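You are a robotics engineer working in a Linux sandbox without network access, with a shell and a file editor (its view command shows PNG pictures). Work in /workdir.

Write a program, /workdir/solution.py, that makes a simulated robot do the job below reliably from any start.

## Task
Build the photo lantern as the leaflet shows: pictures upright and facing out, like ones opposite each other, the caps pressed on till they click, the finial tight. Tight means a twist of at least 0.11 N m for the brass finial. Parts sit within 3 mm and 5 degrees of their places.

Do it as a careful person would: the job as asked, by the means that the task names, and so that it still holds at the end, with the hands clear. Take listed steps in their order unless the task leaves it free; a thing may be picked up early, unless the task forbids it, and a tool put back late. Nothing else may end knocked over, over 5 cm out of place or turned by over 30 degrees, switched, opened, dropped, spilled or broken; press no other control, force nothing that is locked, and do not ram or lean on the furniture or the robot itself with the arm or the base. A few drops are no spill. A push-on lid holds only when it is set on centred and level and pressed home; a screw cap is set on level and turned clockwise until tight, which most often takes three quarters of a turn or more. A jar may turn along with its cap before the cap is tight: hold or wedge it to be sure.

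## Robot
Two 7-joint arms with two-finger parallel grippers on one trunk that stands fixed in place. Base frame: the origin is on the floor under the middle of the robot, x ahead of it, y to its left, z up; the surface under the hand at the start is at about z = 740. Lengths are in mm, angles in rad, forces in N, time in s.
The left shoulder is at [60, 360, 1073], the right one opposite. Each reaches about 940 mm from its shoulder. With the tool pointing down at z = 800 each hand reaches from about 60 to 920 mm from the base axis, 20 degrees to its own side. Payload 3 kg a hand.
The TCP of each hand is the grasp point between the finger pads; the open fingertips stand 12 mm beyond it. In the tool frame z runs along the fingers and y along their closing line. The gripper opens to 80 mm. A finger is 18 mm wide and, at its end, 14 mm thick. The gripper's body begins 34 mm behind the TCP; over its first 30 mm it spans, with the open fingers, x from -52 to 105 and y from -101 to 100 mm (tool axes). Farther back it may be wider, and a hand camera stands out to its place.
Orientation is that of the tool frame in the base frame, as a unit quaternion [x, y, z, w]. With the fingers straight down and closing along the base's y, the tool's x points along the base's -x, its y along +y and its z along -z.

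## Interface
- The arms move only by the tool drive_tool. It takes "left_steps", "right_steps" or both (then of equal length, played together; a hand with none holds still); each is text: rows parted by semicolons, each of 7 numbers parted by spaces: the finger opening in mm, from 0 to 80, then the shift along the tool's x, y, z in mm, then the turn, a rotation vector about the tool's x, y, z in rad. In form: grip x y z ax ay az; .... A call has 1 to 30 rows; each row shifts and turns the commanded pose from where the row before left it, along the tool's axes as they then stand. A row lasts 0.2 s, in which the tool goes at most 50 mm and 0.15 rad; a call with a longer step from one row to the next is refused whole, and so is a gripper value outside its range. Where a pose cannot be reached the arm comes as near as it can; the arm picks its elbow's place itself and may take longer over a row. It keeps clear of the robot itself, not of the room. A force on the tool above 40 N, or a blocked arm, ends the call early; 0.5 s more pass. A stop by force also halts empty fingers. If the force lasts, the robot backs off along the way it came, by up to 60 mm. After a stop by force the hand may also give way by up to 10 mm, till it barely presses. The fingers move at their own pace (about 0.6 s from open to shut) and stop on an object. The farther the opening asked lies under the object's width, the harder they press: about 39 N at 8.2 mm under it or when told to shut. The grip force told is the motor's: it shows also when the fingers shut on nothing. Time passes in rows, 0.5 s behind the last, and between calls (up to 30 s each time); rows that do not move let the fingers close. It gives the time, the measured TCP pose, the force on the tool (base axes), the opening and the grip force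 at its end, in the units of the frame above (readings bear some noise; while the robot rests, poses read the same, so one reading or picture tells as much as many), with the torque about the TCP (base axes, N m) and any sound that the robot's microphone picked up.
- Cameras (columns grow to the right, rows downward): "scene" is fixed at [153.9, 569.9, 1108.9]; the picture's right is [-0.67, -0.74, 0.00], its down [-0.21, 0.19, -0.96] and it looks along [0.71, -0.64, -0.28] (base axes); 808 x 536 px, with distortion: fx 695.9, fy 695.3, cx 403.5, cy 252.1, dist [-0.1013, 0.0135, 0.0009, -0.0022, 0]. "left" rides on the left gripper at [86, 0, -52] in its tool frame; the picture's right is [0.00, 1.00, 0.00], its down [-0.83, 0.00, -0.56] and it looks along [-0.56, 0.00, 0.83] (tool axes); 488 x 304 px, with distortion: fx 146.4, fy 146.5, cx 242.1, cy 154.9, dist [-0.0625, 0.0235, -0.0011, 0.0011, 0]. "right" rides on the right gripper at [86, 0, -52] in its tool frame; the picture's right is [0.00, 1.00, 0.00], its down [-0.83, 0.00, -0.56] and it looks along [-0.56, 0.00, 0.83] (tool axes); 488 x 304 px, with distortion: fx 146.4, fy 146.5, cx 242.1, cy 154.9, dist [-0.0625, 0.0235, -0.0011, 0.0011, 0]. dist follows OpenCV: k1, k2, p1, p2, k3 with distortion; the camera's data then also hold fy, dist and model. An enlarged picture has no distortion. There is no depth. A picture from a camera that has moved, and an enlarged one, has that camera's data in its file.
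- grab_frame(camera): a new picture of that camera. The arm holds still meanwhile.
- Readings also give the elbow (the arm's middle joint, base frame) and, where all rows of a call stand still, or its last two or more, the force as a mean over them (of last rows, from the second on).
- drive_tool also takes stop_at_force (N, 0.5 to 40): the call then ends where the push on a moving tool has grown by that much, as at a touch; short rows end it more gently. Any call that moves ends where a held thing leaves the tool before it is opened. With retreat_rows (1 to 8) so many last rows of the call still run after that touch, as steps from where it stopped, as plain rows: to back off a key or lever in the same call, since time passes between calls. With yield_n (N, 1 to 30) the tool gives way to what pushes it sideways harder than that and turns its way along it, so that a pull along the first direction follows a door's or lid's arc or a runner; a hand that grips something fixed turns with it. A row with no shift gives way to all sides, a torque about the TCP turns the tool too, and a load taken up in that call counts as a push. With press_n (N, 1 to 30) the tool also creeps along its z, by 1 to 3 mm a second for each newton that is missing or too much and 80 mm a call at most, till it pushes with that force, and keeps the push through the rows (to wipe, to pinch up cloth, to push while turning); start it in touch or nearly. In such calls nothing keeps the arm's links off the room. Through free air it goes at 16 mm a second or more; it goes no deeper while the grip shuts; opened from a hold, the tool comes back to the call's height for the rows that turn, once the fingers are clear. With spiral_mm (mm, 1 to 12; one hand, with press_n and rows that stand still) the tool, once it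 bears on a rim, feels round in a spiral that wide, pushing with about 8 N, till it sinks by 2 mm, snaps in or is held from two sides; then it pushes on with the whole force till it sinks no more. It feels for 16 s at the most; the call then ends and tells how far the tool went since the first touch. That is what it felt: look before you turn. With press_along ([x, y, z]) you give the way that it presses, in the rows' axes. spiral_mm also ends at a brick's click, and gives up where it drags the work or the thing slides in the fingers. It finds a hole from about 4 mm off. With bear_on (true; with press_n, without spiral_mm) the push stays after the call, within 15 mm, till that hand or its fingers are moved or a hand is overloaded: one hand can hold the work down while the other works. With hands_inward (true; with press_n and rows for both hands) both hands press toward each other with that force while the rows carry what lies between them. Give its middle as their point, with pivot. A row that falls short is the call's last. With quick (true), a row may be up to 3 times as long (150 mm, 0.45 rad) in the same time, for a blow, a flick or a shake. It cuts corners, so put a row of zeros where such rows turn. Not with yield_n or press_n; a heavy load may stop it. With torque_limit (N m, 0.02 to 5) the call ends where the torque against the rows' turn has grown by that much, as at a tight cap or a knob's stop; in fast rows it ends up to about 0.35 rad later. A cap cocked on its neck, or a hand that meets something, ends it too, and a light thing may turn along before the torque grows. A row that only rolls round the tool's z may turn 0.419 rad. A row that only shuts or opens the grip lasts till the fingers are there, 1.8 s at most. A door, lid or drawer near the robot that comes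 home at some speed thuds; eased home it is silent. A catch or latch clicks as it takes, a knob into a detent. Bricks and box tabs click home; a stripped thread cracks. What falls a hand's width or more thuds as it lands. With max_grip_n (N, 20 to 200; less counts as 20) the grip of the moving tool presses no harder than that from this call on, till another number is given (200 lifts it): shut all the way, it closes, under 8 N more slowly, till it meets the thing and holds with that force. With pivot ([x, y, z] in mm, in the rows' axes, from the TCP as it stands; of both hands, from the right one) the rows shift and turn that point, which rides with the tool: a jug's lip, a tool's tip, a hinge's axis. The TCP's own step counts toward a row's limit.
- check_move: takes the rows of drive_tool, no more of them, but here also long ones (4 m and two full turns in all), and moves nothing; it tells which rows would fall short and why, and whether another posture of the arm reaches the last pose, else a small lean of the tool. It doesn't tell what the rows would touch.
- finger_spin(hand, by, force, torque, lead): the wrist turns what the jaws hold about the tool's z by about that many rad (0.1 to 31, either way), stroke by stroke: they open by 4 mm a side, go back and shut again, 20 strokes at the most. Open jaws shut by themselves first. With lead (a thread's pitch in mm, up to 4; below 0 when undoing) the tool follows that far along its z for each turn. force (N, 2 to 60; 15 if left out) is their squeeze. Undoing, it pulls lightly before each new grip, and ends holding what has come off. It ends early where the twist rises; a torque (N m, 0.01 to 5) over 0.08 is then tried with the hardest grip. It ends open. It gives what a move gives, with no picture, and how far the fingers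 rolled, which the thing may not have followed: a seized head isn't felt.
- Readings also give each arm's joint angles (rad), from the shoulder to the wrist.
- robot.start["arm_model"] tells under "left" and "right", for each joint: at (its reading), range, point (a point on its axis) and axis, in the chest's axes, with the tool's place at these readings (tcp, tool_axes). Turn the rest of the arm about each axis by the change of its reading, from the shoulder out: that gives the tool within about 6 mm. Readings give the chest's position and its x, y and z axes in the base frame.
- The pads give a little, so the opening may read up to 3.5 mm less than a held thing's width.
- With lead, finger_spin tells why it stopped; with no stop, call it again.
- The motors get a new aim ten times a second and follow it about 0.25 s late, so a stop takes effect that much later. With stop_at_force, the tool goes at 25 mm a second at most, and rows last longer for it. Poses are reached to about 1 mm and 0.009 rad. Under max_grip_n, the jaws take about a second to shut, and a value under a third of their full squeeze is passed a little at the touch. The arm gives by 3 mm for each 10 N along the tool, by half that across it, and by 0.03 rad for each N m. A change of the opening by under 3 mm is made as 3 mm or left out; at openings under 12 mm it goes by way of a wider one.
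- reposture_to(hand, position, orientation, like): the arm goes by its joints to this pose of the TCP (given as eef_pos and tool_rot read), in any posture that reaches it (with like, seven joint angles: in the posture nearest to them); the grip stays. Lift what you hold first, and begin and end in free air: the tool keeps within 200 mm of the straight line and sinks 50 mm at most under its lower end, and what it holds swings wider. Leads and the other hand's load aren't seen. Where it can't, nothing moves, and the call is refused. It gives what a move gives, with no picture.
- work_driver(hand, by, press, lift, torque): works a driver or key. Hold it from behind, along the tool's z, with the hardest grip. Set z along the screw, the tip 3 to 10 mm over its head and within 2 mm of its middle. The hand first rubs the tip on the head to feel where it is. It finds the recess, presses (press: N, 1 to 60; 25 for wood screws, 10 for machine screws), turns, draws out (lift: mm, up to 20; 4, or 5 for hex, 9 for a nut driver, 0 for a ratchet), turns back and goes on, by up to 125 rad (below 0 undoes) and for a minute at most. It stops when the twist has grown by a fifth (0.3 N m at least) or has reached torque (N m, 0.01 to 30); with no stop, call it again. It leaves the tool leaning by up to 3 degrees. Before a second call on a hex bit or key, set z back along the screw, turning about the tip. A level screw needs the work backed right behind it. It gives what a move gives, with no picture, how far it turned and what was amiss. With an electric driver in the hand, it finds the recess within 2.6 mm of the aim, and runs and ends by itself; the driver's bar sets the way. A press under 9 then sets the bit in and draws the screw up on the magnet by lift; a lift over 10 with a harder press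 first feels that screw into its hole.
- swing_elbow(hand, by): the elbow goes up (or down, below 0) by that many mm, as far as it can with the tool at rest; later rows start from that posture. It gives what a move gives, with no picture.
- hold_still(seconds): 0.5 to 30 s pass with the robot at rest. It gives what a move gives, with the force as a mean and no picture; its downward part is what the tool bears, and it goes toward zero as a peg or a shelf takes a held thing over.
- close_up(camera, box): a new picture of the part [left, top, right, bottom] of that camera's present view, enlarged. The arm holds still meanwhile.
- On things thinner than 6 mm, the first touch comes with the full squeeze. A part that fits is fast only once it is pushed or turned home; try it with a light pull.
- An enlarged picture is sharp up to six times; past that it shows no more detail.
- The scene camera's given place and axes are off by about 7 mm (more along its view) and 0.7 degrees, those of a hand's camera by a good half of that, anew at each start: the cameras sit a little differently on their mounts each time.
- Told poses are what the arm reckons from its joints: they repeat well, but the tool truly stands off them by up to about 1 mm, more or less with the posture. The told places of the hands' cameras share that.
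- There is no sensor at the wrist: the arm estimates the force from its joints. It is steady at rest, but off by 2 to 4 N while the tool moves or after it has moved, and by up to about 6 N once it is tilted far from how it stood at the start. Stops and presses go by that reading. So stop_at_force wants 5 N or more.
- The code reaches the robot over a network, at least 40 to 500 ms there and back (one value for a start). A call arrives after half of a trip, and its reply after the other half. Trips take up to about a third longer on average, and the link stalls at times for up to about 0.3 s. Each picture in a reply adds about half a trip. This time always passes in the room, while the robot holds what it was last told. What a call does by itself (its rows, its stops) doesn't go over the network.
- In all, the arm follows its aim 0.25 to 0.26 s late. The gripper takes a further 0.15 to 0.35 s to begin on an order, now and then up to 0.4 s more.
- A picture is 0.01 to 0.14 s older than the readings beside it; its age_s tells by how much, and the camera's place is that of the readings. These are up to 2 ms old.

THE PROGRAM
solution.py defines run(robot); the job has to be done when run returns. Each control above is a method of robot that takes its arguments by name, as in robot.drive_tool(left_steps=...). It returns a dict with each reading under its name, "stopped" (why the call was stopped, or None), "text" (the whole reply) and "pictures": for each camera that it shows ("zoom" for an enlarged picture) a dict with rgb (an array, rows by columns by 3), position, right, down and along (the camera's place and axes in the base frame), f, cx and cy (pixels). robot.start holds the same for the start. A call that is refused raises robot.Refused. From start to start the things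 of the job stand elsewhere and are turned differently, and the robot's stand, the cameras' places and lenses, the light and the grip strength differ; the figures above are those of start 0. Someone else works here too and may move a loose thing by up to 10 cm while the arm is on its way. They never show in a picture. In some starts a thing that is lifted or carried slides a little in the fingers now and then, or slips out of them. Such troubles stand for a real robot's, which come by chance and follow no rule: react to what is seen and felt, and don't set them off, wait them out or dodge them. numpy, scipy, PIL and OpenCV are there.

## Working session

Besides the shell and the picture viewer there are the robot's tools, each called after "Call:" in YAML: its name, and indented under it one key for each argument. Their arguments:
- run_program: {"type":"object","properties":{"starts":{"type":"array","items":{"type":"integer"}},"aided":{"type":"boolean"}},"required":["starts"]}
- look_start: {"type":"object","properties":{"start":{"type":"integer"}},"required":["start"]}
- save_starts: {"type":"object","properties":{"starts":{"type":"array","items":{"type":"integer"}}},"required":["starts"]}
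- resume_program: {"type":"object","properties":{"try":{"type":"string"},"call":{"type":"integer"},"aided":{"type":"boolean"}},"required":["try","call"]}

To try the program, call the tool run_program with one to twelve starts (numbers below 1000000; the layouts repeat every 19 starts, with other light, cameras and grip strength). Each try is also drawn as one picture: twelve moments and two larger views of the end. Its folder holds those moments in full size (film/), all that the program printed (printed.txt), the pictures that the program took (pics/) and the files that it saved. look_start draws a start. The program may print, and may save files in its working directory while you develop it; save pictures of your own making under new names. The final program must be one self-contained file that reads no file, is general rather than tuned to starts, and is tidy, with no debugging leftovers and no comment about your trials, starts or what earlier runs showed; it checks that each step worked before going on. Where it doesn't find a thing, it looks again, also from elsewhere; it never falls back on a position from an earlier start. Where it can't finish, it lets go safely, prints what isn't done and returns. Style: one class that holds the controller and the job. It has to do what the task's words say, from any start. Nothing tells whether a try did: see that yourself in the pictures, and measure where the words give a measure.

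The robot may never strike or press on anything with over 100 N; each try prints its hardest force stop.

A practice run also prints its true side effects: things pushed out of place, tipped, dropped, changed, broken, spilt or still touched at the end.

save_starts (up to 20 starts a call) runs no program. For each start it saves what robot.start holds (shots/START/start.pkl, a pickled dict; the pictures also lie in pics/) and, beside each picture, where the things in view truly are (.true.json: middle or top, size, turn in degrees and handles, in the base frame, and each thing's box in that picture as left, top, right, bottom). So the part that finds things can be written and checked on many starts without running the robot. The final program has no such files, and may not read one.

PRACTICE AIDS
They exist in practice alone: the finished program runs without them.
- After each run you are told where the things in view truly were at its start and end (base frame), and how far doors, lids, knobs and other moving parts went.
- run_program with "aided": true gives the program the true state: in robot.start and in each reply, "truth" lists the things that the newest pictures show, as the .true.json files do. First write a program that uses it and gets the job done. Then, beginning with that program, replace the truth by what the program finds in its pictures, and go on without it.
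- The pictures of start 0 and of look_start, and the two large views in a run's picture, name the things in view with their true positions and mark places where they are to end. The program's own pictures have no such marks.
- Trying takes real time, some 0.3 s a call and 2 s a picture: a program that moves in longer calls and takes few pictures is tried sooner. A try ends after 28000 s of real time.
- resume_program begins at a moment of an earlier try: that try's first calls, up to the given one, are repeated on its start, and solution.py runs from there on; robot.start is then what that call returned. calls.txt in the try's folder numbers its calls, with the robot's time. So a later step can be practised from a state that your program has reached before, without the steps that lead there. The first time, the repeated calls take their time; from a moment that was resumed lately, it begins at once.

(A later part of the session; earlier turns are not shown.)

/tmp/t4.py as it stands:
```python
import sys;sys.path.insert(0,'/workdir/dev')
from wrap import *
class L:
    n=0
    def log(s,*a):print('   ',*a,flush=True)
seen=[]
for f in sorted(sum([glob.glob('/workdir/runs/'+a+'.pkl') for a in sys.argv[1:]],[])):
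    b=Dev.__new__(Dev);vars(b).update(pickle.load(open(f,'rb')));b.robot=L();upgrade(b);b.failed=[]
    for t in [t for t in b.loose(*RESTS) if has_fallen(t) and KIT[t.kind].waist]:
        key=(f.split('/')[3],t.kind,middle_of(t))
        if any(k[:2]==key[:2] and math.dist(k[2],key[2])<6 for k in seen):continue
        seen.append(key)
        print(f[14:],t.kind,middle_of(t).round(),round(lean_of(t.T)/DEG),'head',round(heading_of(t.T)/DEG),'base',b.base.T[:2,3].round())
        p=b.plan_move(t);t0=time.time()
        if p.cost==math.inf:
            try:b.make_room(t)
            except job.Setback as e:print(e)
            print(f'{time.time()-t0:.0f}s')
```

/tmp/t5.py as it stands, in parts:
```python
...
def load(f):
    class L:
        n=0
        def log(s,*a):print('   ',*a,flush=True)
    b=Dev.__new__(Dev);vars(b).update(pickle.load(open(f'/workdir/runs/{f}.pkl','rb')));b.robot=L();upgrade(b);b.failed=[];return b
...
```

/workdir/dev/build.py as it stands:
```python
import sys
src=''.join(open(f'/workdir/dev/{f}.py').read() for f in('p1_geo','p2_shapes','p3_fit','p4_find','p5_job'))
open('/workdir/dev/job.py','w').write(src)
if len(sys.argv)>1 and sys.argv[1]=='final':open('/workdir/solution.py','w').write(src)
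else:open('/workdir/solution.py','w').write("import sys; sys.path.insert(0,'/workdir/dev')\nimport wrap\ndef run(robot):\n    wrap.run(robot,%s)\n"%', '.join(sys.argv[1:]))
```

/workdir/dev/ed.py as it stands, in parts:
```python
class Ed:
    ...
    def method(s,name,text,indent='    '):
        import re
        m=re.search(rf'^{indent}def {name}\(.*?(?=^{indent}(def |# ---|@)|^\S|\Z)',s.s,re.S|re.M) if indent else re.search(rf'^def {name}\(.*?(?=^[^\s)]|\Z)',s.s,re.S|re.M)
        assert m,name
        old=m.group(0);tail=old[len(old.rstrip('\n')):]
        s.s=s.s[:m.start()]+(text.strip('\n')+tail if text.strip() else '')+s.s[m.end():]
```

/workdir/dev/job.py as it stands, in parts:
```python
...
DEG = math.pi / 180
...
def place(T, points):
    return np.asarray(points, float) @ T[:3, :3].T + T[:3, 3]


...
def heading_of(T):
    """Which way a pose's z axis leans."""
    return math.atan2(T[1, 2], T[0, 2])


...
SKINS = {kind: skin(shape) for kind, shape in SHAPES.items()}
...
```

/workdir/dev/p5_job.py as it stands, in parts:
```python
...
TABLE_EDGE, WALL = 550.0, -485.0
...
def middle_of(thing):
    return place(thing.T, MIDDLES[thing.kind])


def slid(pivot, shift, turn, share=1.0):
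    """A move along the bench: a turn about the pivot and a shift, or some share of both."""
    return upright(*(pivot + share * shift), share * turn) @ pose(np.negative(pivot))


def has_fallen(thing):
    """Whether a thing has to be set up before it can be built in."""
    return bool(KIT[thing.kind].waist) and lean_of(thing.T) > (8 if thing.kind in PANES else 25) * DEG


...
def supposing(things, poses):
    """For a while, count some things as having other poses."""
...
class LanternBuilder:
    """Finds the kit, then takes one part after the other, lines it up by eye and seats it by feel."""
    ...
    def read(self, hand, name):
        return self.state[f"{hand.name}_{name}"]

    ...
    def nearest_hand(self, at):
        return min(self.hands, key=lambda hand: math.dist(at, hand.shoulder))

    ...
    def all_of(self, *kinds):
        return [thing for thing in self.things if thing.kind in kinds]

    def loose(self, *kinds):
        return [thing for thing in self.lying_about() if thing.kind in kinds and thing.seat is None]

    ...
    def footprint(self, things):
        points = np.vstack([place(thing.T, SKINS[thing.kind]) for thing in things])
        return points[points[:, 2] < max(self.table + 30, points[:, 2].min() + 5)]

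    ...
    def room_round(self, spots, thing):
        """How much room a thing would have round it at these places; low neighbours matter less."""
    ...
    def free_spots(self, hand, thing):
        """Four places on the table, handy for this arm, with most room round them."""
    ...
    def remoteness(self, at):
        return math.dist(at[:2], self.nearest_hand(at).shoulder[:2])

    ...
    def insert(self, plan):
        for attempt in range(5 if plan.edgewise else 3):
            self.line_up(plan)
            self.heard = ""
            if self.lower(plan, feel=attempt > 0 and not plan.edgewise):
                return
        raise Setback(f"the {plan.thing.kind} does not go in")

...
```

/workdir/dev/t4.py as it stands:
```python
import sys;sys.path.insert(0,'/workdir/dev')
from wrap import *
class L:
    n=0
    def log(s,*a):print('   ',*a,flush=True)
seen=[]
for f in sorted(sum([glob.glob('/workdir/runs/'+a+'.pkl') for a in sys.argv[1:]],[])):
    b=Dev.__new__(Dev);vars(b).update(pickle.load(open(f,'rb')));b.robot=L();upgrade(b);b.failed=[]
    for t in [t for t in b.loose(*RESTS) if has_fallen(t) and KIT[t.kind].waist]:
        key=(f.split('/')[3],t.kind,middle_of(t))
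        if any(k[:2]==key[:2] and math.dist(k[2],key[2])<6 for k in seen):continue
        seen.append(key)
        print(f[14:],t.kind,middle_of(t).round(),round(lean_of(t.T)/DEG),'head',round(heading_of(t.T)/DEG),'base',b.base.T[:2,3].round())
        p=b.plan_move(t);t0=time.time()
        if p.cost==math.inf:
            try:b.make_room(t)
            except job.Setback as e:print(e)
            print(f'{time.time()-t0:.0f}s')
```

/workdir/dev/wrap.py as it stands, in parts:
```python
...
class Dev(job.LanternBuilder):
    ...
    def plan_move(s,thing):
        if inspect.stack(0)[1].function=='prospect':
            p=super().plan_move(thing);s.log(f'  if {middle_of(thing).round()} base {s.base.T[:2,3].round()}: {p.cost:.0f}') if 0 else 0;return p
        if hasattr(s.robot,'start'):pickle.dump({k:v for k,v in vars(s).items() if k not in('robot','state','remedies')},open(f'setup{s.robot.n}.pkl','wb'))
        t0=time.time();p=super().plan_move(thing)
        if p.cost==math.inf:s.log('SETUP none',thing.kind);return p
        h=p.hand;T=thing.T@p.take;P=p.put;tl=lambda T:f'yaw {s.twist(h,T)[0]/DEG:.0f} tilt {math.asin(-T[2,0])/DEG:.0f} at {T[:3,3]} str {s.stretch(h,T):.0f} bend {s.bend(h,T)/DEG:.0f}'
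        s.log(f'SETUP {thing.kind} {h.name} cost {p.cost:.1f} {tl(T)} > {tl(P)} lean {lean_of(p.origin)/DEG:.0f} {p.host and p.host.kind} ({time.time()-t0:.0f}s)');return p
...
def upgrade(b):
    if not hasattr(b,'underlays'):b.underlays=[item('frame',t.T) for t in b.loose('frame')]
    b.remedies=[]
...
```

```bash
cd /workdir/dev && cat > /tmp/t8.py <<'E'
import sys;sys.path.insert(0,'/workdir/dev')
from wrap import *
class L:
    n=0
    def log(s,*a):pass
b=Dev.__new__(Dev);vars(b).update(pickle.load(open('/workdir/runs/'+sys.argv[1]+'.pkl','rb')));b.robot=L();upgrade(b);b.failed=[]
t=[t for t in b.loose('post') if has_fallen(t)][0]
m=middle_of(t);h0=heading_of(t.T)
print('base',b.base.T[:2,3],[o.T[:2,3].round() for o in b.all_of('board')])
for x in eval(sys.argv[2]):
  row=[]
  for y in eval(sys.argv[3]):
    c=''
    for hd in (0,45,90,135):
      T=slid(m,np.array([x-m[0],y-m[1],0]),hd*DEG-h0)@t.T
      with supposing([t],[T]):
        d=KDTree(b.footprint([o for o in b.things if o is not t])[:,:2]).query(place(T,SKINS['post'])[:,:2])[0].min()
        c+='x' if d<2 else '.' if job.LanternBuilder.plan_move(b,t).cost==math.inf else '#'
    row.append(f'{y}:{c}')
  print(x,' '.join(row),flush=True)
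E
(time python3 /tmp/t8.py 050_start173/setup374 "(920,900,880,850,820,790)" "range(-20,-440,-45)") > /tmp/o1 2>&1 & (time python3 /tmp/t8.py 050_start171/setup449 "(920,900,880,850,820)" "range(60,-400,-45)") > /tmp/o2 2>&1; wait; cat /tmp/o1 /tmp/o2; grep -n "WORK_" p4_find.py | head
```

```text
base [713.02  31.01] [array([ 829., -204.]), array([ 833., -148.]), array([ 825., -260.]), array([ 821., -315.])]
920 -20:xx.. -65:.... -110:.... -155:.... -200:.... -245:.... -290:.... -335:.... -380:.... -425:....
900 -20:.... -65:.... -110:.x.. -155:x..x -200:x... -245:x... -290:.... -335:.... -380:.... -425:....
880 -20:.... -65:.... -110:xx.. -155:xx.x -200:xx.x -245:xx.x -290:xx.x -335:x..x -380:.... -425:....
850 -20:.... -65:.... -110:xxxx -155:xxxx -200:xxxx -245:xxxx -290:xxxx -335:xxxx -380:..xx -425:....
820 -20:x..x -65:.... -110:xxxx -155:xxxx -200:xxxx -245:xxxx -290:xxxx -335:xxxx -380:.xxx -425:....
790 -20:xxxx -65:..x. -110:xx.x -155:xx.x -200:xxxx -245:xxxx -290:xxxx -335:xxxx -380:.xx. -425:....

real	2m9.468s
user	2m3.924s
sys	0m5.082s
base [746.29  63.67] [array([ 870., -148.]), array([ 873., -205.]), array([868., -92.]), array([ 876., -261.])]
920 60:.... 15:.... -30:.x.. -75:xx.. -120:xx.x -165:xx.x -210:xx.x -255:xx#x -300:###x -345:#### -390:...#
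900 60:.... 15:.... -30:.xx. -75:xxxx -120:xxxx -165:xxxx -210:xxxx -255:xxxx -300:xxxx -345:#### -390:####
880 60:.... 15:.... -30:.xx. -75:xxxx -120:xxxx -165:xxxx -210:xxxx -255:xxxx -300:xxxx -345:#### -390:####
850 60:xx.x 15:x..x -30:.#xx -75:xxxx -120:xxxx -165:xxxx -210:xxxx -255:xxxx -300:xxxx -345:#### -390:####
820 60:xxxx 15:xxxx -30:##xx -75:xx#x -120:xx#x -165:xx#x -210:xx#x -255:xx#x -300:xx## -345:x### -390:###x

real	1m19.116s
user	1m14.945s
sys	0m3.355s
3:WORK_X, WORK_Y, CELL = (530.0, 1060.0), (-470.0, 470.0), 2.0
96:    origin, size = np.array([WORK_X[0] - 80, WORK_Y[0] - 180]), (650, 400)
120:    nx, ny = (int((span[1] - span[0]) / CELL) for span in (WORK_X, WORK_Y))
121:    corner = np.array([WORK_X[0], WORK_Y[0]])
```

```bash
cd /workdir/dev && cat > /tmp/t9.py <<'E'
import sys;sys.path.insert(0,'/workdir/dev')
from wrap import *
class L:
    n=0
    def log(s,*a):pass
seen=set()
for f in sorted(glob.glob('/workdir/runs/0[45]*/state*.pkl')):
    S=int(f.split('start')[1].split('/')[0])
    if S%19 in seen:continue
    b=Dev.__new__(Dev);vars(b).update(pickle.load(open(f,'rb')));b.robot=L();upgrade(b);b.failed=[]
    if len(b.loose('post'))<1 or len(b.loose('post'))>3:continue
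    seen.add(S%19)
    out=[]
    for kind in('post','tube','dog','roof','cap'):
        t=b.all_of(kind)
        if t:out.append(kind+' '+'/'.join(str(len(b.free_spots(h,t[0]))) for h in b.hands))
    print(S,S%19,out,[s.tolist() for s in b.free_spots(b.hands[1],b.loose('post')[0])])
b=Dev.__new__(Dev);vars(b).update(pickle.load(open('/workdir/runs/050_start173/setup374.pkl','rb')));t=b.loose('post')[0];print([b.free_spots(h,t) for h in b.hands])
E
python3 /tmp/t9.py
```

```text
106 11 ['post 4/3', 'tube 4/2', 'dog 4/1', 'roof 4/3', 'cap 4/4'] [[620.0, -220.0], [620.0, -160.0], [620.0, 140.0]]
120 6 ['post 4/1', 'tube 4/0', 'dog 4/0', 'roof 4/1', 'cap 4/4'] [[620.0, 140.0]]
121 7 ['post 4/1', 'tube 4/1', 'dog 4/1', 'roof 4/2', 'cap 4/4'] [[620.0, -80.0]]
122 8 ['post 4/3', 'tube 4/2', 'dog 3/1', 'roof 4/3', 'cap 4/4'] [[620.0, -200.0], [620.0, -80.0], [680.0, 140.0]]
123 9 ['post 4/2', 'tube 4/2', 'dog 4/2', 'roof 4/4', 'cap 4/4'] [[620.0, -200.0], [660.0, 140.0]]
124 10 ['post 4/2', 'tube 4/2', 'dog 4/1', 'roof 4/3', 'cap 4/4'] [[740.0, -360.0], [640.0, 140.0]]
126 12 ['post 4/1', 'tube 4/1', 'dog 4/1', 'roof 4/2', 'cap 4/4'] [[640.0, 140.0]]
127 13 ['post 4/2', 'tube 3/2', 'dog 3/2', 'roof 4/3', 'cap 4/4'] [[620.0, -220.0], [620.0, -160.0]]
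130 16 ['post 4/4', 'tube 4/1', 'dog 4/0', 'roof 4/1', 'cap 4/4'] [[660.0, -160.0], [620.0, -40.0], [700.0, 120.0], [620.0, 140.0]]
131 17 ['post 4/1', 'tube 4/0', 'dog 4/0', 'roof 4/1', 'cap 4/4'] [[620.0, -160.0]]
147 14 ['post 4/3', 'tube 4/2', 'dog 3/0', 'roof 4/1', 'cap 4/4'] [[660.0, -200.0], [620.0, -360.0], [640.0, 140.0]]
148 15 ['post 4/2', 'tube 4/2', 'dog 4/1', 'roof 4/2', 'cap 4/4'] [[620.0, -360.0], [620.0, 140.0]]
151 18 ['post 4/4', 'tube 4/4', 'dog 3/3', 'roof 4/4', 'cap 4/4'] [[640.0, -240.0], [620.0, -300.0], [620.0, -360.0], [620.0, -180.0]]
152 0 ['post 4/2', 'tube 4/2', 'dog 4/2', 'roof 4/3', 'cap 4/4'] [[620.0, -220.0], [640.0, 140.0]]
153 1 ['post 4/4', 'tube 4/4', 'dog 4/4', 'roof 4/4', 'cap 4/4'] [[620.0, -240.0], [620.0, -300.0], [620.0, -360.0], [680.0, -200.0]]
154 2 ['post 4/0', 'tube 4/0', 'dog 4/0', 'roof 4/1', 'cap 4/4'] []
155 3 ['post 4/4', 'tube 4/2', 'dog 4/0', 'roof 4/1', 'cap 4/4'] [[620.0, -160.0], [620.0, -360.0], [740.0, 140.0], [640.0, 140.0]]
156 4 ['post 4/3', 'tube 4/2', 'dog 4/2', 'roof 4/2', 'cap 4/4'] [[720.0, 140.0], [720.0, 80.0], [660.0, 20.0]]
157 5 ['post 4/4', 'tube 4/4', 'dog 4/2', 'roof 4/3', 'cap 4/4'] [[740.0, -360.0], [620.0, 140.0], [740.0, -260.0], [620.0, -60.0]]
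[[array([620., 240.]), array([640., 300.]), array([620., 360.]), array([680., 240.])], []]
```

```bash
cd /workdir/dev && cat ed.py && cp -r bak6 /tmp/bak6 && mkdir -p bak7 && cp p*.py wrap.py bak7/ && python3 - <<'E'
from ed import Ed
with Ed('p5_job.py') as e:
    e.method('free_spots','''
def free_spots(self, hand, thing, standing):
    """Up to four places on the table, handy for this arm, where a thing has most room to stand or to lie."""
    spots = np.array([(x, y * hand.side) for x in range(600, 781, 10) for y in range(-140, 371, 10)], float)
    room = np.minimum(self.room_round(spots, thing), 2 * (spots[:, 0] - TABLE_EDGE) - 50)
    merit = room - 0.08 * np.linalg.norm(spots - (660, 220 * hand.side), axis=1)
    need = np.linalg.norm(np.ptp(SKINS[thing.kind], axis=0)) / 2
    if standing:
        need = min(need, np.linalg.norm(SKINS[thing.kind][:, :2], axis=1).max() + 12)
    merit[room < max(need, 25)] = -np.inf
    best = []
    while len(best) < 4 and merit.max() > -np.inf:
        best.append(spots[merit.argmax()])
        merit[np.linalg.norm(spots - best[-1], axis=1) < 60] = -np.inf
    return best
''')
    e("for n, spot in enumerate(spots[side]) for yaw","for n, spot in enumerate(spots[side, heading is None]) for yaw")
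    e("spots = {hand.side: self.free_spots(hand, thing) for hand in self.hands}","spots = {(hand.side, stands): self.free_spots(hand, thing, stands)\n                 for hand in self.hands for stands in (False, True)}")
    e("self.free_spots(self.hands[0], thing) for yaw","self.free_spots(self.hands[0], thing, False) for yaw")
    e("self.free_spots(self.nearest_hand(middle_of(other)), other)[:2]","self.free_spots(self.nearest_hand(middle_of(other)), other, True)[:2]")
E
python3 build.py && sed -i 's/b.free_spots(h,t\[0\])/b.free_spots(h,t[0],False)/; s/b.free_spots(b.hands\[1\],b.loose(.post.)\[0\])/b.free_spots(b.hands[1],b.loose("post")[0],False)/; s/b.free_spots(h,t) for/b.free_spots(h,t,True) for/' /tmp/t9.py && python3 /tmp/t9.py; sed -n 1,194p p4_find.py
```

```text
class Ed:
    def __init__(s,f):s.f='/workdir/dev/'+f;s.s=open(s.f).read()
    def __enter__(s):return s
    def __exit__(s,t,*a):
        if t is None:open(s.f,'w').write(s.s)
    def __call__(s,a,b):
        assert s.s.count(a)==1,(s.s.count(a),a)
        s.s=s.s.replace(a,b)
    def method(s,name,text,indent='    '):
        import re
        m=re.search(rf'^{indent}def {name}\(.*?(?=^{indent}(def |# ---|@)|^\S|\Z)',s.s,re.S|re.M) if indent else re.search(rf'^def {name}\(.*?(?=^[^\s)]|\Z)',s.s,re.S|re.M)
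        assert m,name
        old=m.group(0);tail=old[len(old.rstrip('\n')):]
        s.s=s.s[:m.start()]+(text.strip('\n')+tail if text.strip() else '')+s.s[m.end():]
# ---------------------------------------------------------------- finding things by their colours

WORK_X, WORK_Y, CELL = (530.0, 1060.0), (-470.0, 470.0), 2.0


def circle(r, z, n=8):
    return [(r * math.cos(a), r * math.sin(a), z) for a in np.arange(n) * 2 * math.pi / n]


def square(r, z, along=(-0.8, 0.0, 0.8)):
    return [p for a in along for p in ((r, a * r, z), (-r, a * r, z), (a * r, r, z), (a * r, -r, z))]


def sheet(ys, zs, lean=0.0):
    return [(z * math.sin(lean), y, z * math.cos(lean)) for y in ys for z in zs]


# For each kind: the height of its foot over the table, the turns to try, and where colours are (+) or are not (-).
LOOKS = {
    "base": (0, np.arange(-45, 45, 6), [("wood", 1, square(58, 24) + square(32, 24, [0])), ("dark", 0.5, circle(22, 28)),
                                       ("wood", -0.7, square(72, 24))]),
    "frame": (8, np.arange(-45, 45, 6), [("wood", 1, square(53, 8) + square(38, 8)), ("wood", -0.6, square(66, 8)),
                                        ("wood", -0.8, square(20, 8))]),
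    "roof": (0, np.arange(-45, 45, 6), [("dark", 1, square(31, 12) + square(18, 24)), ("dark", -0.9, square(44, 8))]),
    "post": (12, [0], [("dark", 1, [p for z in (8, 28, 48, 68, 88) for p in circle(4, z, 4)]),
                       ("dark", -0.5, [p for z in (16, 48, 80) for p in circle(20, z)]),
                       ("dark", -0.3, [(0, 0, 110)]), ("wood", 0.5, circle(14, 0))]),
    "cap": (0, [0], [("brass", 1, circle(3.5, 8)), ("brass", -0.8, circle(15, 8)), ("wood", -0.8, circle(18, 8))]),
    "finial": (0, [0], [("brass", 1, circle(9.5, 4) + circle(3, 20, 4)), ("wood", -0.8, circle(26, 8))]),
    "light": (0, [0], [("pale", 1, circle(15, 22) + circle(9, 22)), ("pale", -0.9, circle(30, 16))]),
    "tube": (0, [0], [("pale", 1, circle(26.5, 70, 16)), ("pale", -0.6, circle(35, 70, 16)), ("wood", -1, circle(18, 40)),
                      ("pale", -0.3, circle(19, 70))]),
    "hills": (8, np.arange(-42, 43, 7), [("sky", 0.5, sheet((-35, 0, 20, 35), (72, 82))),
                                        ("green", 0.5, sheet((-35, -12, 12, 35), (20, 32))),
                                        ("sky", -0.4, sheet((-45, 45), (64, 80)) + sheet((-20, 20), [94])),
                                        ("green", -0.4, sheet((-45, 45), (20, 32)) + sheet((-20, 20), [8]))]),
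    "dog": (8, np.arange(-42, 43, 7), [("pink", 0.7, sheet([-36], (64, 72, 82)) + sheet((-24, -12, 0, 36), [84])),
                                      ("dark", 0.3, sheet((-32, 34), (24, 40))), ("pale", 0.2, sheet((-8, 4), (20, 32))),
                                      ("pink", -0.5, sheet((-45, 45), (64, 80)) + sheet((-20, 20), [94]))]),
    "leaflet": (0, np.arange(-20, 21, 4), [("pale", 1, sheet(range(-200, 201, 25), (5, 12, 40), LEAFLET_LEAN)),
                                          ("pale", -1, sheet(range(-200, 201, 25), [-10], 1.5)),
                                          ("pale", -0.3, sheet((-225, 225), (12, 40), LEAFLET_LEAN))]),
}

# For what may have fallen: its colour, and the leans at which it comes to rest on the bare table.
RESTS = {"light": ("pale", (0, 90, 138)), "tube": ("pale", (0, 90)), "post": ("dark", (0, 90)), "frame": ("wood", (0,)),
         "cap": ("brass", (0, 90, 180)), "roof": ("dark", (0, 126)), "finial": ("brass", (0, 90, 117)),
         "dog": ("print", (5, 45, 90)), "hills": ("print", (5, 45, 90))}
PANE_FACE = sheet((-34, -17, 0, 17, 34), (5, 24, 43, 62, 81))
PANE_RIM = sheet((-45, 45), (5, 24, 43, 62, 81)) + sheet((-34, -17, 0, 17, 34), (-5, 91))


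def fallen_look(kind, lean):
    """The like of a LOOKS entry for a thing that rests on the table at this lean."""
    if not lean:
        return 0, *LOOKS[kind][1:]
    colour, points = RESTS[kind][0], place(resting(kind, lean), SKINS[kind])
    low, high, middle = points.min(axis=0) - 10, points.max(axis=0) + 10, points.mean(axis=0)
    inside = middle + 0.75 * (points[::len(points) // 30] - middle)
    outside = [(x, y, middle[2]) for x in (low[0], 0, high[0]) for y in (low[1], 0, high[1]) if x or y]
    return 0, np.arange(0, 360, 15), [(colour, 1, inside), (colour, -0.7, outside), ("wood", -0.5 * (colour == "brass"), outside)]


def colours(rgb):
    """How much each pixel is of each colour, from its values as multiples of the table's own."""
    r, g, b = np.moveaxis(rgb, 2, 0)
    light, whole = rgb.mean(axis=2), rgb.sum(axis=2) + 0.3
    warmth, greenness = (r - b) / whole, (g - (r + b) / 2) / whole

    def above(value, low, high):
        return np.clip((value - low) / (high - low), 0, 1).astype(np.float32)

    maps = dict(wood=above(warmth, 0.10, 0.18) * above(greenness, -0.06, -0.03) * above((r - g) / whole, 0.0, 0.03),
                brass=above((g - b) / whole, 0.11, 0.18) * above((r - g) / whole, 0.0, 0.03),
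                dark=above(-light, -0.72, -0.55) * above(-np.abs(warmth), -0.2, -0.12),
                pale=above(light, 1.15, 1.4) * above(-np.abs(warmth), -0.16, -0.1),
                green=above(greenness, 0.05, 0.1) * above((g - r) / whole, 0.0, 0.04),
                sky=above(-warmth, 0.03, 0.08) * above(light, 0.7, 0.9),
                pink=above((r - g) / whole, 0.04, 0.08) * above(-(g - b) / whole, -0.06, -0.03))
    return dict(maps, print=np.max([maps[name] for name in ("pale", "green", "sky", "pink")], axis=0))


def unmasked(view, things):
    """Where a hand's view shows neither the fingers nor these things."""
    free = np.ones(view.rgb.shape[:2], np.float32)
    fingers = [place(view.tool, list(itertools.product(*box))) for box in hand_boxes(view.opening)[:4]]
    for points in fingers + [place(thing.T, SKINS[thing.kind]) for thing in things]:
        pixels, depth = project(view, points)
        if (depth > 10).any():
            cv2.fillConvexPoly(free, cv2.convexHull(pixels[depth > 10].astype(np.int32)), 0.0)
    return free


def colour_plan(views, table, masked):
    """Views from one place, laid on the table's plane and told apart by colour, without the masked things."""
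    origin, size = np.array([WORK_X[0] - 80, WORK_Y[0] - 180]), (650, 400)
    y, x = np.meshgrid(np.arange(size[0]) * CELL + origin[1], np.arange(size[1]) * CELL + origin[0])
    ground = np.stack([x, y, np.full_like(x, table)], axis=-1)
    total, weight = np.zeros(x.shape + (3,)), np.zeros(x.shape)
    for view in views:
        pixels, depth = project(view, ground)
        inside = (depth > 20) & (pixels > 1).all(axis=2) & (pixels < view.size - 2).all(axis=2)
        share = inside * sample(unmasked(view, masked), pixels) * view.f ** 2
        total += share[..., None] * sample(cv2.GaussianBlur(view.rgb, (0, 0), 0.7), pixels)
        weight += share
    seen = weight > 1
    rgb = total / np.maximum(weight, 1)[..., None]
    top = seen & (x > 570) & (x < 920) & (np.abs(y) < 400)
    top = rgb[top if top.sum() > 500 else seen] + 1
    light = top.mean(axis=1, keepdims=True)
    grey = np.median(top / light, axis=0) * np.median(light)
    maps = {name: share * seen for name, share in dict(colours(rgb / grey), seen=np.ones_like(x, np.float32)).items()}
    return Record(views=views, eye=views[0].T[:3, 3], table=table, origin=origin, grey=grey, maps=maps)


def propose(plans, kind, count, look=None):
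    """The likeliest places of a kind of thing in some colour plans, as (score, pose); near views count most."""
    foot, turns, probes = look or LOOKS[kind]
    pad = 120
    nx, ny = (int((span[1] - span[0]) / CELL) for span in (WORK_X, WORK_Y))
    corner = np.array([WORK_X[0], WORK_Y[0]])
    cells = corner + CELL * np.moveaxis(np.indices((nx + 2 * pad, ny + 2 * pad)) - pad, 0, 2)
    nearness = [((((cells - plan.eye[:2]) / 300) ** 2).sum(axis=2) + 1).astype(np.float32) ** -1.5 for plan in plans]

    def lifted(plan, colour, z):
        k = (plan.eye[2] - plan.table) / max(plan.eye[2] - plan.table - z, 20.0)
        shift = (plan.eye[:2] + k * (corner - pad * CELL - plan.eye[:2]) - plan.origin) / CELL
        return cv2.warpAffine(plan.maps[colour], np.array([[k, 0, shift[1]], [0, k, shift[0]]]),
                              cells.shape[1::-1], flags=cv2.INTER_LINEAR | cv2.WARP_INVERSE_MAP)

    @functools.lru_cache(64)
    def level(colour, z):
        shown, seen = (sum(w * lifted(plan, c, z) for plan, w in zip(plans, nearness)) for c in (colour, "seen"))
        return shown / (seen + 1e-4)

    best, best_turn = np.full((nx, ny), -9.0, np.float32), np.zeros((nx, ny))
    for turn in np.array(turns) * DEG:
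        score = np.zeros((nx, ny), np.float32)
        for colour, weight, points in probes:
            for x, y, z in place(upright(0, 0, foot, turn), points):
                i, j = pad + round(x / CELL), pad + round(y / CELL)
                score += weight / len(points) * level(colour, 2 * round(z / 2))[i:i + nx, j:j + ny]
        best_turn[score > best] = turn
        best = np.maximum(best, score)
    best = cv2.GaussianBlur(best, (0, 0), 0.8)
    found = []
    while len(found) < count and best.max() > 0.2:
        i, j = np.unravel_index(best.argmax(), best.shape)
        found.append((float(best[i, j]), upright(*cells[pad + i, pad + j], plans[0].table + foot, best_turn[i, j])))
        cv2.circle(best, (int(j), int(i)), int(max(np.abs(SKINS[kind][:, :2]).max() * 0.8, 20) / CELL), -9.0, -1)
    return found


def probe(view, turns, places, probes):
    """The score of colour probes in a view with colour maps, for each of many turns and places."""
    score = 0
    for colour, weight, points in probes:
        pixels = project(view, np.array(points) @ turns.transpose(0, 2, 1) + places[:, None])[0]
        score += weight * sample(view.maps[colour], pixels).mean(axis=1)
    return score


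def search_pane(kind, views, at, table, height):
    """The rough pose of a pane that lies any way round near a place: a random search that narrows on its colours."""
    luck, middle = np.random.default_rng(0), MIDDLES[kind]
    probes = [("print", 1, PANE_FACE), ("print", -1, PANE_RIM), ("dark", 0.6 * (kind == "dog"), PANE_FACE)]
    turns = Rotation.from_quat(luck.normal(size=(20000, 4))).as_matrix()
    middles = luck.uniform((*(at[:2] - 50), table), (*(at[:2] + 50), table + height), (len(turns), 3))
    for spread in 0.65 ** np.arange(8):
        middles[:, 2] = np.maximum(middles[:, 2], table + np.abs(turns[:, 2]) @ SKINS[kind].std(axis=0))
        best = np.argsort(-sum(probe(view, turns, middles - turns @ middle, probes) for view in views))[:200]
        found = pose(middles[best[0]], Rotation.from_matrix(turns[best[0]]).as_rotvec()) @ pose(-middle)
        best = np.repeat(best, 25)
        turns = turns[best] @ Rotation.from_rotvec(luck.normal(0, 0.2 * spread, (len(best), 3))).as_matrix()
        middles = middles[best] + luck.normal(0, 7 * spread, (len(best), 3))
    return found


def spun(kind, T, turn):
    """The pose, turned about the thing's middle."""
    return T @ pose(MIDDLES[kind], turn) @ pose(-MIDDLES[kind])


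def tell_pane(guess, T, views):
    """Of both kinds and a pane's four like poses, what the views show; among equals, the nearest to a guess."""
    def merit(option):
        kind, U = option
        sides = [LOOKS[kind][2] if place(inv(U), view.T[:3, 3])[0] < 0 else [("pale", 1, PANE_FACE)] for view in views]
        score = sum(probe(view, U[None, :3, :3], U[None, :3, 3], side)[0] for view, side in zip(views, sides))
        return score - 0.04 * gap(U, guess.T)[1] + 0.2 * (kind == guess.kind)

    return max(((kind, spun(kind, T, math.pi * axis)) for kind in ("dog", "hills") for axis in np.eye(4, 3)), key=merit)

Traceback (most recent call last):
  File "/tmp/t9.py", line 16, in <module>
    if t:out.append(kind+' '+'/'.join(str(len(b.free_spots(h,t[0],False))) for h in b.hands))
                             ~~~~~~~~^^^^^^^^^^^^^^^^^^^^^^^^^^^^^^^^^^^^^^^^^^^^^^^^^^^^^^^
  File "/tmp/t9.py", line 16, in <genexpr>
    if t:out.append(kind+' '+'/'.join(str(len(b.free_spots(h,t[0],False))) for h in b.hands))
                                              ^^^^^^^^^^^^
AttributeError: 'Dev' object has no attribute 'free_spots'. Did you mean: 'free_slots'?
```

```bash
cd /workdir/dev && python3 - <<'E'
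import re,textwrap
s=open('p5_job.py').read()
a=s.index('def free_spots(');b=s.index('    return best\n',a)+len('    return best\n')
s=s[:a]+textwrap.indent(s[a:b],'    ')+s[b:]
open('p5_job.py','w').write(s)
E
diff bak7/p5_job.py p5_job.py; python3 build.py; python3 /tmp/t9.py
```

```text
1022,1025c1022,1025
<     def free_spots(self, hand, thing):
<         """Four places on the table, handy for this arm, with most room round them."""
<         spots = np.array([(x, y * hand.side) for x in range(620, 741, 20) for y in range(-140, 361, 20)], float)
<         room = self.room_round(spots, thing)
---
>     def free_spots(self, hand, thing, standing):
>         """Up to four places on the table, handy for this arm, where a thing has most room to stand or to lie."""
>         spots = np.array([(x, y * hand.side) for x in range(600, 781, 10) for y in range(-140, 371, 10)], float)
>         room = np.minimum(self.room_round(spots, thing), 2 * (spots[:, 0] - TABLE_EDGE) - 50)
1027c1027,1030
<         merit[room < max(45, np.linalg.norm(np.ptp(SKINS[thing.kind], axis=0)) / 2)] = -np.inf
---
>         need = np.linalg.norm(np.ptp(SKINS[thing.kind], axis=0)) / 2
>         if standing:
>             need = min(need, np.linalg.norm(SKINS[thing.kind][:, :2], axis=1).max() + 12)
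>         merit[room < max(need, 25)] = -np.inf
1092c1095
<                     for n, spot in enumerate(spots[side]) for yaw in range(0, 360, 30)]
---
>                     for n, spot in enumerate(spots[side, heading is None]) for yaw in range(0, 360, 30)]
1096c1099,1100
<         spots = {hand.side: self.free_spots(hand, thing) for hand in self.hands}
---
>         spots = {(hand.side, stands): self.free_spots(hand, thing, stands)
>                  for hand in self.hands for stands in (False, True)}
1132c1136
<                      for spot in self.free_spots(self.hands[0], thing) for yaw in range(0, 360, 15)]
---
>                      for spot in self.free_spots(self.hands[0], thing, False) for yaw in range(0, 360, 15)]
1276c1280
<             spots = self.free_spots(self.nearest_hand(middle_of(other)), other)[:2]
---
>             spots = self.free_spots(self.nearest_hand(middle_of(other)), other, True)[:2]
106 11 ['post 4/4', 'tube 4/3', 'dog 4/1', 'roof 4/4', 'cap 4/4'] [[620.0, -220.0], [620.0, -160.0], [770.0, -220.0], [610.0, 140.0]]
120 6 ['post 4/4', 'tube 4/3', 'dog 4/0', 'roof 4/1', 'cap 4/4'] [[780.0, -370.0], [610.0, -170.0], [780.0, 90.0], [610.0, 140.0]]
121 7 ['post 4/4', 'tube 4/3', 'dog 4/1', 'roof 4/3', 'cap 4/4'] [[620.0, -80.0], [760.0, -370.0], [610.0, -370.0], [680.0, -70.0]]
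122 8 ['post 4/4', 'tube 4/3', 'dog 4/2', 'roof 4/4', 'cap 4/4'] [[620.0, -200.0], [610.0, -110.0], [680.0, -210.0], [670.0, 140.0]]
123 9 ['post 4/4', 'tube 4/3', 'dog 4/2', 'roof 4/4', 'cap 4/4'] [[620.0, -210.0], [610.0, -370.0], [660.0, 140.0], [600.0, -300.0]]
124 10 ['post 4/4', 'tube 4/2', 'dog 4/2', 'roof 4/4', 'cap 4/4'] [[750.0, -370.0], [760.0, -210.0], [690.0, -370.0], [610.0, -60.0]]
126 12 ['post 4/2', 'tube 4/2', 'dog 4/1', 'roof 4/2', 'cap 4/4'] [[650.0, 140.0], [610.0, -190.0]]
127 13 ['post 4/4', 'tube 4/4', 'dog 4/2', 'roof 4/4', 'cap 4/4'] [[620.0, -220.0], [620.0, -160.0], [610.0, -370.0], [760.0, -190.0]]
130 16 ['post 4/4', 'tube 4/4', 'dog 4/1', 'roof 4/3', 'cap 4/4'] [[780.0, -370.0], [610.0, -160.0], [610.0, -30.0], [780.0, -230.0]]
131 17 ['post 4/4', 'tube 4/3', 'dog 4/1', 'roof 4/2', 'cap 4/4'] [[610.0, -160.0], [610.0, -370.0], [760.0, -370.0], [700.0, -370.0]]
147 14 ['post 4/4', 'tube 4/3', 'dog 4/2', 'roof 4/3', 'cap 4/4'] [[620.0, -370.0], [660.0, -210.0], [610.0, -250.0], [650.0, 140.0]]
148 15 ['post 4/4', 'tube 4/3', 'dog 4/2', 'roof 4/4', 'cap 4/4'] [[620.0, -370.0], [750.0, -370.0], [620.0, 140.0], [600.0, -160.0]]
151 18 ['post 4/4', 'tube 4/4', 'dog 4/4', 'roof 4/4', 'cap 4/4'] [[640.0, -230.0], [640.0, -290.0], [630.0, -350.0], [610.0, -170.0]]
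152 0 ['post 4/4', 'tube 4/3', 'dog 4/3', 'roof 4/4', 'cap 4/4'] [[620.0, -220.0], [610.0, -360.0], [680.0, -210.0], [640.0, 140.0]]
153 1 ['post 4/4', 'tube 4/4', 'dog 3/4', 'roof 4/4', 'cap 4/4'] [[630.0, -240.0], [620.0, -300.0], [620.0, -360.0], [720.0, -210.0]]
154 2 ['post 4/4', 'tube 4/1', 'dog 4/1', 'roof 4/2', 'cap 4/4'] [[610.0, -170.0], [610.0, -370.0], [610.0, 140.0], [610.0, -30.0]]
155 3 ['post 4/4', 'tube 4/4', 'dog 4/3', 'roof 4/4', 'cap 4/4'] [[780.0, -370.0], [620.0, -370.0], [620.0, -160.0], [740.0, 140.0]]
156 4 ['post 4/4', 'tube 4/3', 'dog 4/2', 'roof 4/2', 'cap 4/4'] [[720.0, 140.0], [710.0, 80.0], [760.0, -190.0], [670.0, 30.0]]
157 5 ['post 4/4', 'tube 4/4', 'dog 4/4', 'roof 4/4', 'cap 4/4'] [[770.0, -320.0], [730.0, -370.0], [750.0, -260.0], [630.0, 140.0]]
[[array([640., 250.]), array([640., 310.]), array([640., 370.]), array([610., 190.])], [array([ 610., -170.]), array([ 610., -370.]), array([ 600., -230.]), array([610., 140.])]]
```

```bash
cd /workdir/dev && python3 - <<'E'
from ed import Ed
with Ed('p5_job.py') as e:
    e("""            trouble = (middle[2] - self.table) / 2 + max(self.remoteness(middle) - 770, 0) / 2 + crowding
            return min(self.plan_move(thing).cost, 90 + trouble)""","""            excess = max(self.remoteness(middle) - 770, 0) + max(abs(middle[1]) - 340, 0) + middle[2] - self.table
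            return min(self.plan_move(thing).cost, 90 + excess / 2 + crowding)""")
E
python3 build.py; (python3 /tmp/t4.py 050_start173/setup374 050_start173/setup414 050_start173/setup535 050_start173/setup841 > /tmp/o1 2>&1 &  python3 /tmp/t4.py '050_start16*/setup*'  > /tmp/o2 2>&1; wait); cut -c1-200 /tmp/o1 /tmp/o2
```

```text
050_start173/setup374.pkl post [ 915. -216.  748.] 90 head -120 base [713.  31.]
    SETUP post right cost 65.9 yaw 58 tilt 10 at [ 893.74 -247.15  759.01] str 709 bend 0 > yaw 90 tilt 10 at [ 610.   -170.    761.43] str 496 bend 0 lean 90 None (1s)
050_start173/setup414.pkl post [ 879. -229.  748.] 90 head -86 base [713.  31.]
    SETUP post right cost 70.0 yaw 127 tilt -10 at [ 881.14 -267.5   759.57] str 694 bend 0 > yaw 120 tilt -10 at [ 610.   -170.    772.43] str 498 bend 0 lean 82 None (1s)
050_start173/setup535.pkl post [ 871. -288.  749.] 90 head -92 base [713.  31.]
    SETUP none post
    SETUP options slide:30 65/66/66 push:12 71/71/71 46s
    SETUP slide post right at [ 874.92 -286.04  774.08] yaw 30 tilt 20 to [ 886.33 -301.15  748.59] turn -15
46s
050_start173/setup841.pkl post [ 827. -422.  748.] 90 head -108 base [713.  31.]
    SETUP post right cost 61.4 yaw -108 tilt 10 at [ 838.55 -385.48  753.82] str 710 bend 0 > yaw 90 tilt 10 at [ 610.   -170.    754.43] str 498 bend 0 lean 90 None (1s)
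050_start165/setup351.pkl post [ 777. -206.  749.] 90 head 58 base [707.  30.]
    SETUP post right cost 12.4 yaw 58 tilt 30 at [ 763.33 -228.12  755.92] str 588 bend 0 > yaw 120 tilt -60 at [ 620.   -220.    811.75] str 490 bend 0 lean 180 None (1s)
050_start165/setup733.pkl hills [820. 317. 801.] 17 head -180 base [707.  30.]
    SETUP none hills
    SETUP options push:12 137/139/141 7s
    SETUP push hills left at [819.66 374.76 780.1 ] yaw 90 tilt -30 by [  0.11 -20.     0.  ]
7s
050_start166/setup720.pkl hills [673. 149. 752.] 105 head -180 base [736.   7.]
    SETUP hills left cost 37.5 yaw 1 tilt 30 at [669.56 148.57 766.45] str 499 bend 15 > yaw 60 tilt 15 at [630.   280.   755.36] str 486 bend 0 lean 90 None (1s)
050_start166/setup750.pkl hills [619. 279. 741.] 90 head -120 base [736.   7.]
    SETUP hills left cost 8.1 yaw -120 tilt -50 at [602.68 250.21 756.2 ] str 472 bend 0 > yaw 0 tilt 40 at [709.66 258.78 823.6 ] str 481 bend 22 lean 90 rack (0s)
050_start167/setup1498.pkl dog [762. 159. 786.] 90 head -97 base [766.   3.]
    SETUP none dog
    SETUP options relocate:4 152/160/160 shift_lantern:16 162/163/163 push:2 183/187 16s
    SETUP clear hills left [747.78 151.58 790.77] > [764.16 264.97 832.58]
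16s
050_start167/setup1720.pkl dog [793. 156. 758.] 90 head 83 base [766.   3.]
    SETUP none dog
    SETUP options slide:30 23/40/52 push:5 142/144/144 shift_lantern:16 144/144/144 38s
    SETUP slide dog left at [797.28 154.8  775.85] yaw -15 tilt 20 to [773.81 264.3  758.27] turn 15
38s
050_start167/setup1720.pkl hills [691. 157. 754.] 107 head 172 base [766.   3.]
    SETUP hills right cost 15.1 yaw 173 tilt -52 at [670.61 159.4  763.86] str 654 bend 0 > yaw -7 tilt 55 at [720.85 158.08 808.15] str 675 bend 0 lean 107 rack (1s)
050_start167/setup1720.pkl hills [891. 249. 753.] 106 head -8 base [766.   3.]
    SETUP hills left cost 40.3 yaw -188 tilt -19 at [878.74 250.17 772.52] str 689 bend 0 > yaw 60 tilt -35 at [658.5  294.72 756.8 ] str 588 bend 0 lean 90 None (0s)
050_start167/setup1890.pkl hills [619. 160. 741.] 90 head -135 base [766.   3.]
    SETUP hills left cost 7.2 yaw -135 tilt -50 at [595.77 136.25 756.51] str 487 bend 0 > yaw -7 tilt 40 at [721.2  157.65 823.42] str 513 bend 19 lean 90 rack (0s)
050_start167/setup2087.pkl hills [705. 269. 754.] 107 head 172 base [766.   3.]
    SETUP hills left cost 37.1 yaw -7 tilt 22 at [700.77 269.71 766.46] str 510 bend 1 > yaw 60 tilt 5 at [660.   340.   754.46] str 517 bend 0 lean 90 None (1s)
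050_start167/setup2118.pkl hills [659. 339. 741.] 90 head -120 base [766.   3.]
    SETUP hills left cost 9.2 yaw -120 tilt -45 at [641.94 310.62 756.72] str 482 bend 0 > yaw -7 tilt 45 at [721.02 158.33 823.89] str 510 bend 26 lean 90 rack (0s)
050_start167/setup414.pkl post [ 938. -343.  749.] 90 head 172 base [766.   2.]
    SETUP post right cost 14.4 yaw 172 tilt -30 at [ 912.24 -340.    755.89] str 698 bend 0 > yaw -30 tilt 60 at [620.   140.   811.82] str 646 bend 0 lean 0 None (0s)
050_start168/setup1226.pkl hills [888. 183. 754.] 105 head -42 base [759.  -2.]
    SETUP none hills
    SETUP options slide:30 48/48/49 push:12 59/63/63 shift_lantern:18 150/150/155 27s
    SETUP slide hills left at [889.58 182.06 771.83] yaw -30 tilt 30 to [877.81 165.76 753.67] turn 15
27s
050_start168/setup1266.pkl hills [880. 168. 753.] 105 head -34 base [759.  -2.]
    SETUP hills left cost 43.0 yaw -33 tilt 10 at [857.02 183.77 776.43] str 707 bend 0 > yaw -105 tilt 25 at [648.54 261.88 756.19] str 537 bend 0 lean 90 None (0s)
050_start168/setup1299.pkl hills [619. 177. 741.] 90 head -105 base [759.  -2.]
    SETUP hills left cost 7.5 yaw -105 tilt -50 at [614.44 160.47 756.25] str 562 bend 0 > yaw -28 tilt 40 at [731.56 220.97 806.94] str 514 bend 21 lean 90 rack (0s)
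050_start168/setup1478.pkl hills [615. 114. 750.] 101 head 157 base [759.  -2.]
    SETUP hills left cost 37.4 yaw -23 tilt 21 at [612.72 115.18 763.6 ] str 471 bend 5 > yaw 60 tilt 10 at [640.   230.   754.85] str 511 bend 0 lean 90 None (1s)
050_start168/setup438.pkl post [ 939. -168.  755.] 80 head 165 base [760.  -2.]
    SETUP post right cost 72.3 yaw 165 tilt -30 at [ 898.28 -157.32  770.21] str 711 bend 0 > yaw 120 tilt -30 at [ 610.   -160.    770.56] str 503 bend 0 lean 80 None (1s)
050_start168/setup438.pkl post [ 794. -219.  749.] 90 head -138 base [760.  -2.]
    SETUP post right cost 36.2 yaw 42 tilt 5 at [ 774.34 -235.84  753.63] str 634 bend 0 > yaw -30 tilt 5 at [ 610.   -160.    753.56] str 500 bend 0 lean 90 None (1s)
050_start168/setup469.pkl post [ 660. -117.  749.] 90 head -91 base [760.  -2.]
    SETUP post right cost 37.0 yaw 89 tilt 25 at [ 659.54 -142.8   755.35] str 542 bend 0 > yaw -30 tilt 25 at [ 610.   -160.    755.56] str 471 bend 0 lean 90 None (1s)
050_start168/setup500.pkl post [643. 154. 749.] 90 head -150 base [760.  -2.]
    SETUP post left cost 7.7 yaw 30 tilt 30 at [620.58 141.1  755.52] str 484 bend 0 > yaw -120 tilt -60 at [640.   270.   811.56] str 485 bend 0 lean 0 None (1s)
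050_start168/setup529.pkl post [ 660. -134.  749.] 90 head -90 base [760.  -2.]
    SETUP post right cost 7.8 yaw 90 tilt 30 at [ 660.2  -159.99  755.52] str 539 bend 0 > yaw 120 tilt -60 at [ 780.   -370.    811.56] str 585 bend 0 lean 0 None (1s)
050_start168/setup822.pkl dog [761. 337. 753.] 106 head 151 base [759.  -2.]
    SETUP dog left cost 37.2 yaw -29 tilt 21 at [757.55 338.65 765.85] str 566 bend 0 > yaw 60 tilt 5 at [660.  340.  754.2] str 517 bend 0 lean 90 None (0s)
050_start168/setup852.pkl dog [639. 298. 741.] 90 head -120 base [759.  -2.]
    SETUP dog left cost 9.0 yaw -120 tilt -50 at [630.33 283.26 756.25] str 483 bend 0 > yaw -29 tilt 40 at [790.44 319.45 806.67] str 562 bend 20 lean 90 rack (0s)
050_start169/setup1055.pkl hills [867. 126. 753.] 74 head 104 base [709.  45.]
    SETUP none hills
    SETUP options slide:30 52/53/54 shift_lantern:20 150/150/152 push:10 151/152/153 20s
    SETUP slide hills left at [860.1  155.46 780.83] yaw -60 tilt 30 to [906.94 125.51 753.27] turn 35
20s
050_start169/setup1097.pkl hills [877. 123. 753.] 75 head 109 base [709.  45.]
    SETUP none hills
    SETUP options slide:30 52/146/146 shift_lantern:20 153/154/154 push:6 154/155/157 18s
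    SETUP slide hills left at [866.89 152.18 779.62] yaw -60 tilt 30 to [914.18 136.62 752.55] turn 35
18s
050_start169/setup1139.pkl hills [883. 121. 742.] 90 head 111 base [709.  45.]
    SETUP none hills
    SETUP options slide:5 56/149/152 shift_lantern:20 149/150/151 13s
    SETUP slide hills left at [846.3  138.6  759.17] yaw -75 tilt 20 to [863.89 114.33 741.58] turn 0
13s
050_start169/setup1180.pkl hills [866. 115. 742.] 90 head 111 base [709.  45.]
    SETUP hills left cost 45.6 yaw -69 tilt 20 at [854.02 145.94 756.67] str 709 bend 0 > yaw 60 tilt 20 at [613.5  271.42 756.67] str 469 bend 0 lean 90 None (0s)
050_start169/setup1211.pkl hills [620. 299. 742.] 90 head -120 base [709.  45.]
    SETUP hills left cost 8.2 yaw -120 tilt -50 at [603.25 270.78 757.07] str 464 bend 0 > yaw 10 tilt 40 at [716.23 302.79 823.5 ] str 483 bend 23 lean 90 rack (0s)
050_start169/setup1274.pkl hills [734. 306. 791.] 177 head -171 base [709.  45.]
    SETUP hills left cost 40.9 yaw 10 tilt 37 at [718.42 302.8  791.72] str 497 bend 21 > yaw 45 tilt -50 at [620.   180.   757.07] str 616 bend 0 lean 90 None (0s)
050_start169/setup1312.pkl hills [606. 166. 742.] 90 head -135 base [709.  45.]
    SETUP hills left cost 8.2 yaw -135 tilt -50 at [582.61 142.36 757.07] str 474 bend 0 > yaw 10 tilt 40 at [716.62 302.49 823.98] str 483 bend 23 lean 90 rack (0s)
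050_start169/setup649.pkl dog [798. 203. 764.] 91 head -170 base [708.  45.]
    SETUP dog left cost 37.9 yaw 10 tilt 1 at [797.95 202.69 776.28] str 670 bend 0 > yaw 60 tilt 0 at [640.   280.   754.28] str 510 bend 0 lean 90 None (0s)
050_start169/setup680.pkl dog [620. 300. 742.] 90 head -120 base [708.  45.]
    SETUP dog left cost 8.0 yaw -120 tilt -50 at [603.88 271.28 757.07] str 464 bend 0 > yaw 10 tilt 40 at [719.47 303.09 824.45] str 486 bend 22 lean 90 rack (0s)
050_start169/setup912.pkl hills [744. 278. 763.] 90 head -180 base [709.  45.]
    SETUP hills left cost 22.3 yaw -180 tilt -40 at [711.11 278.23 779.16] str 495 bend 25 > yaw 10 tilt 50 at [804.2  317.99 824.16] str 561 bend 26 lean 90 rack (0s)
```

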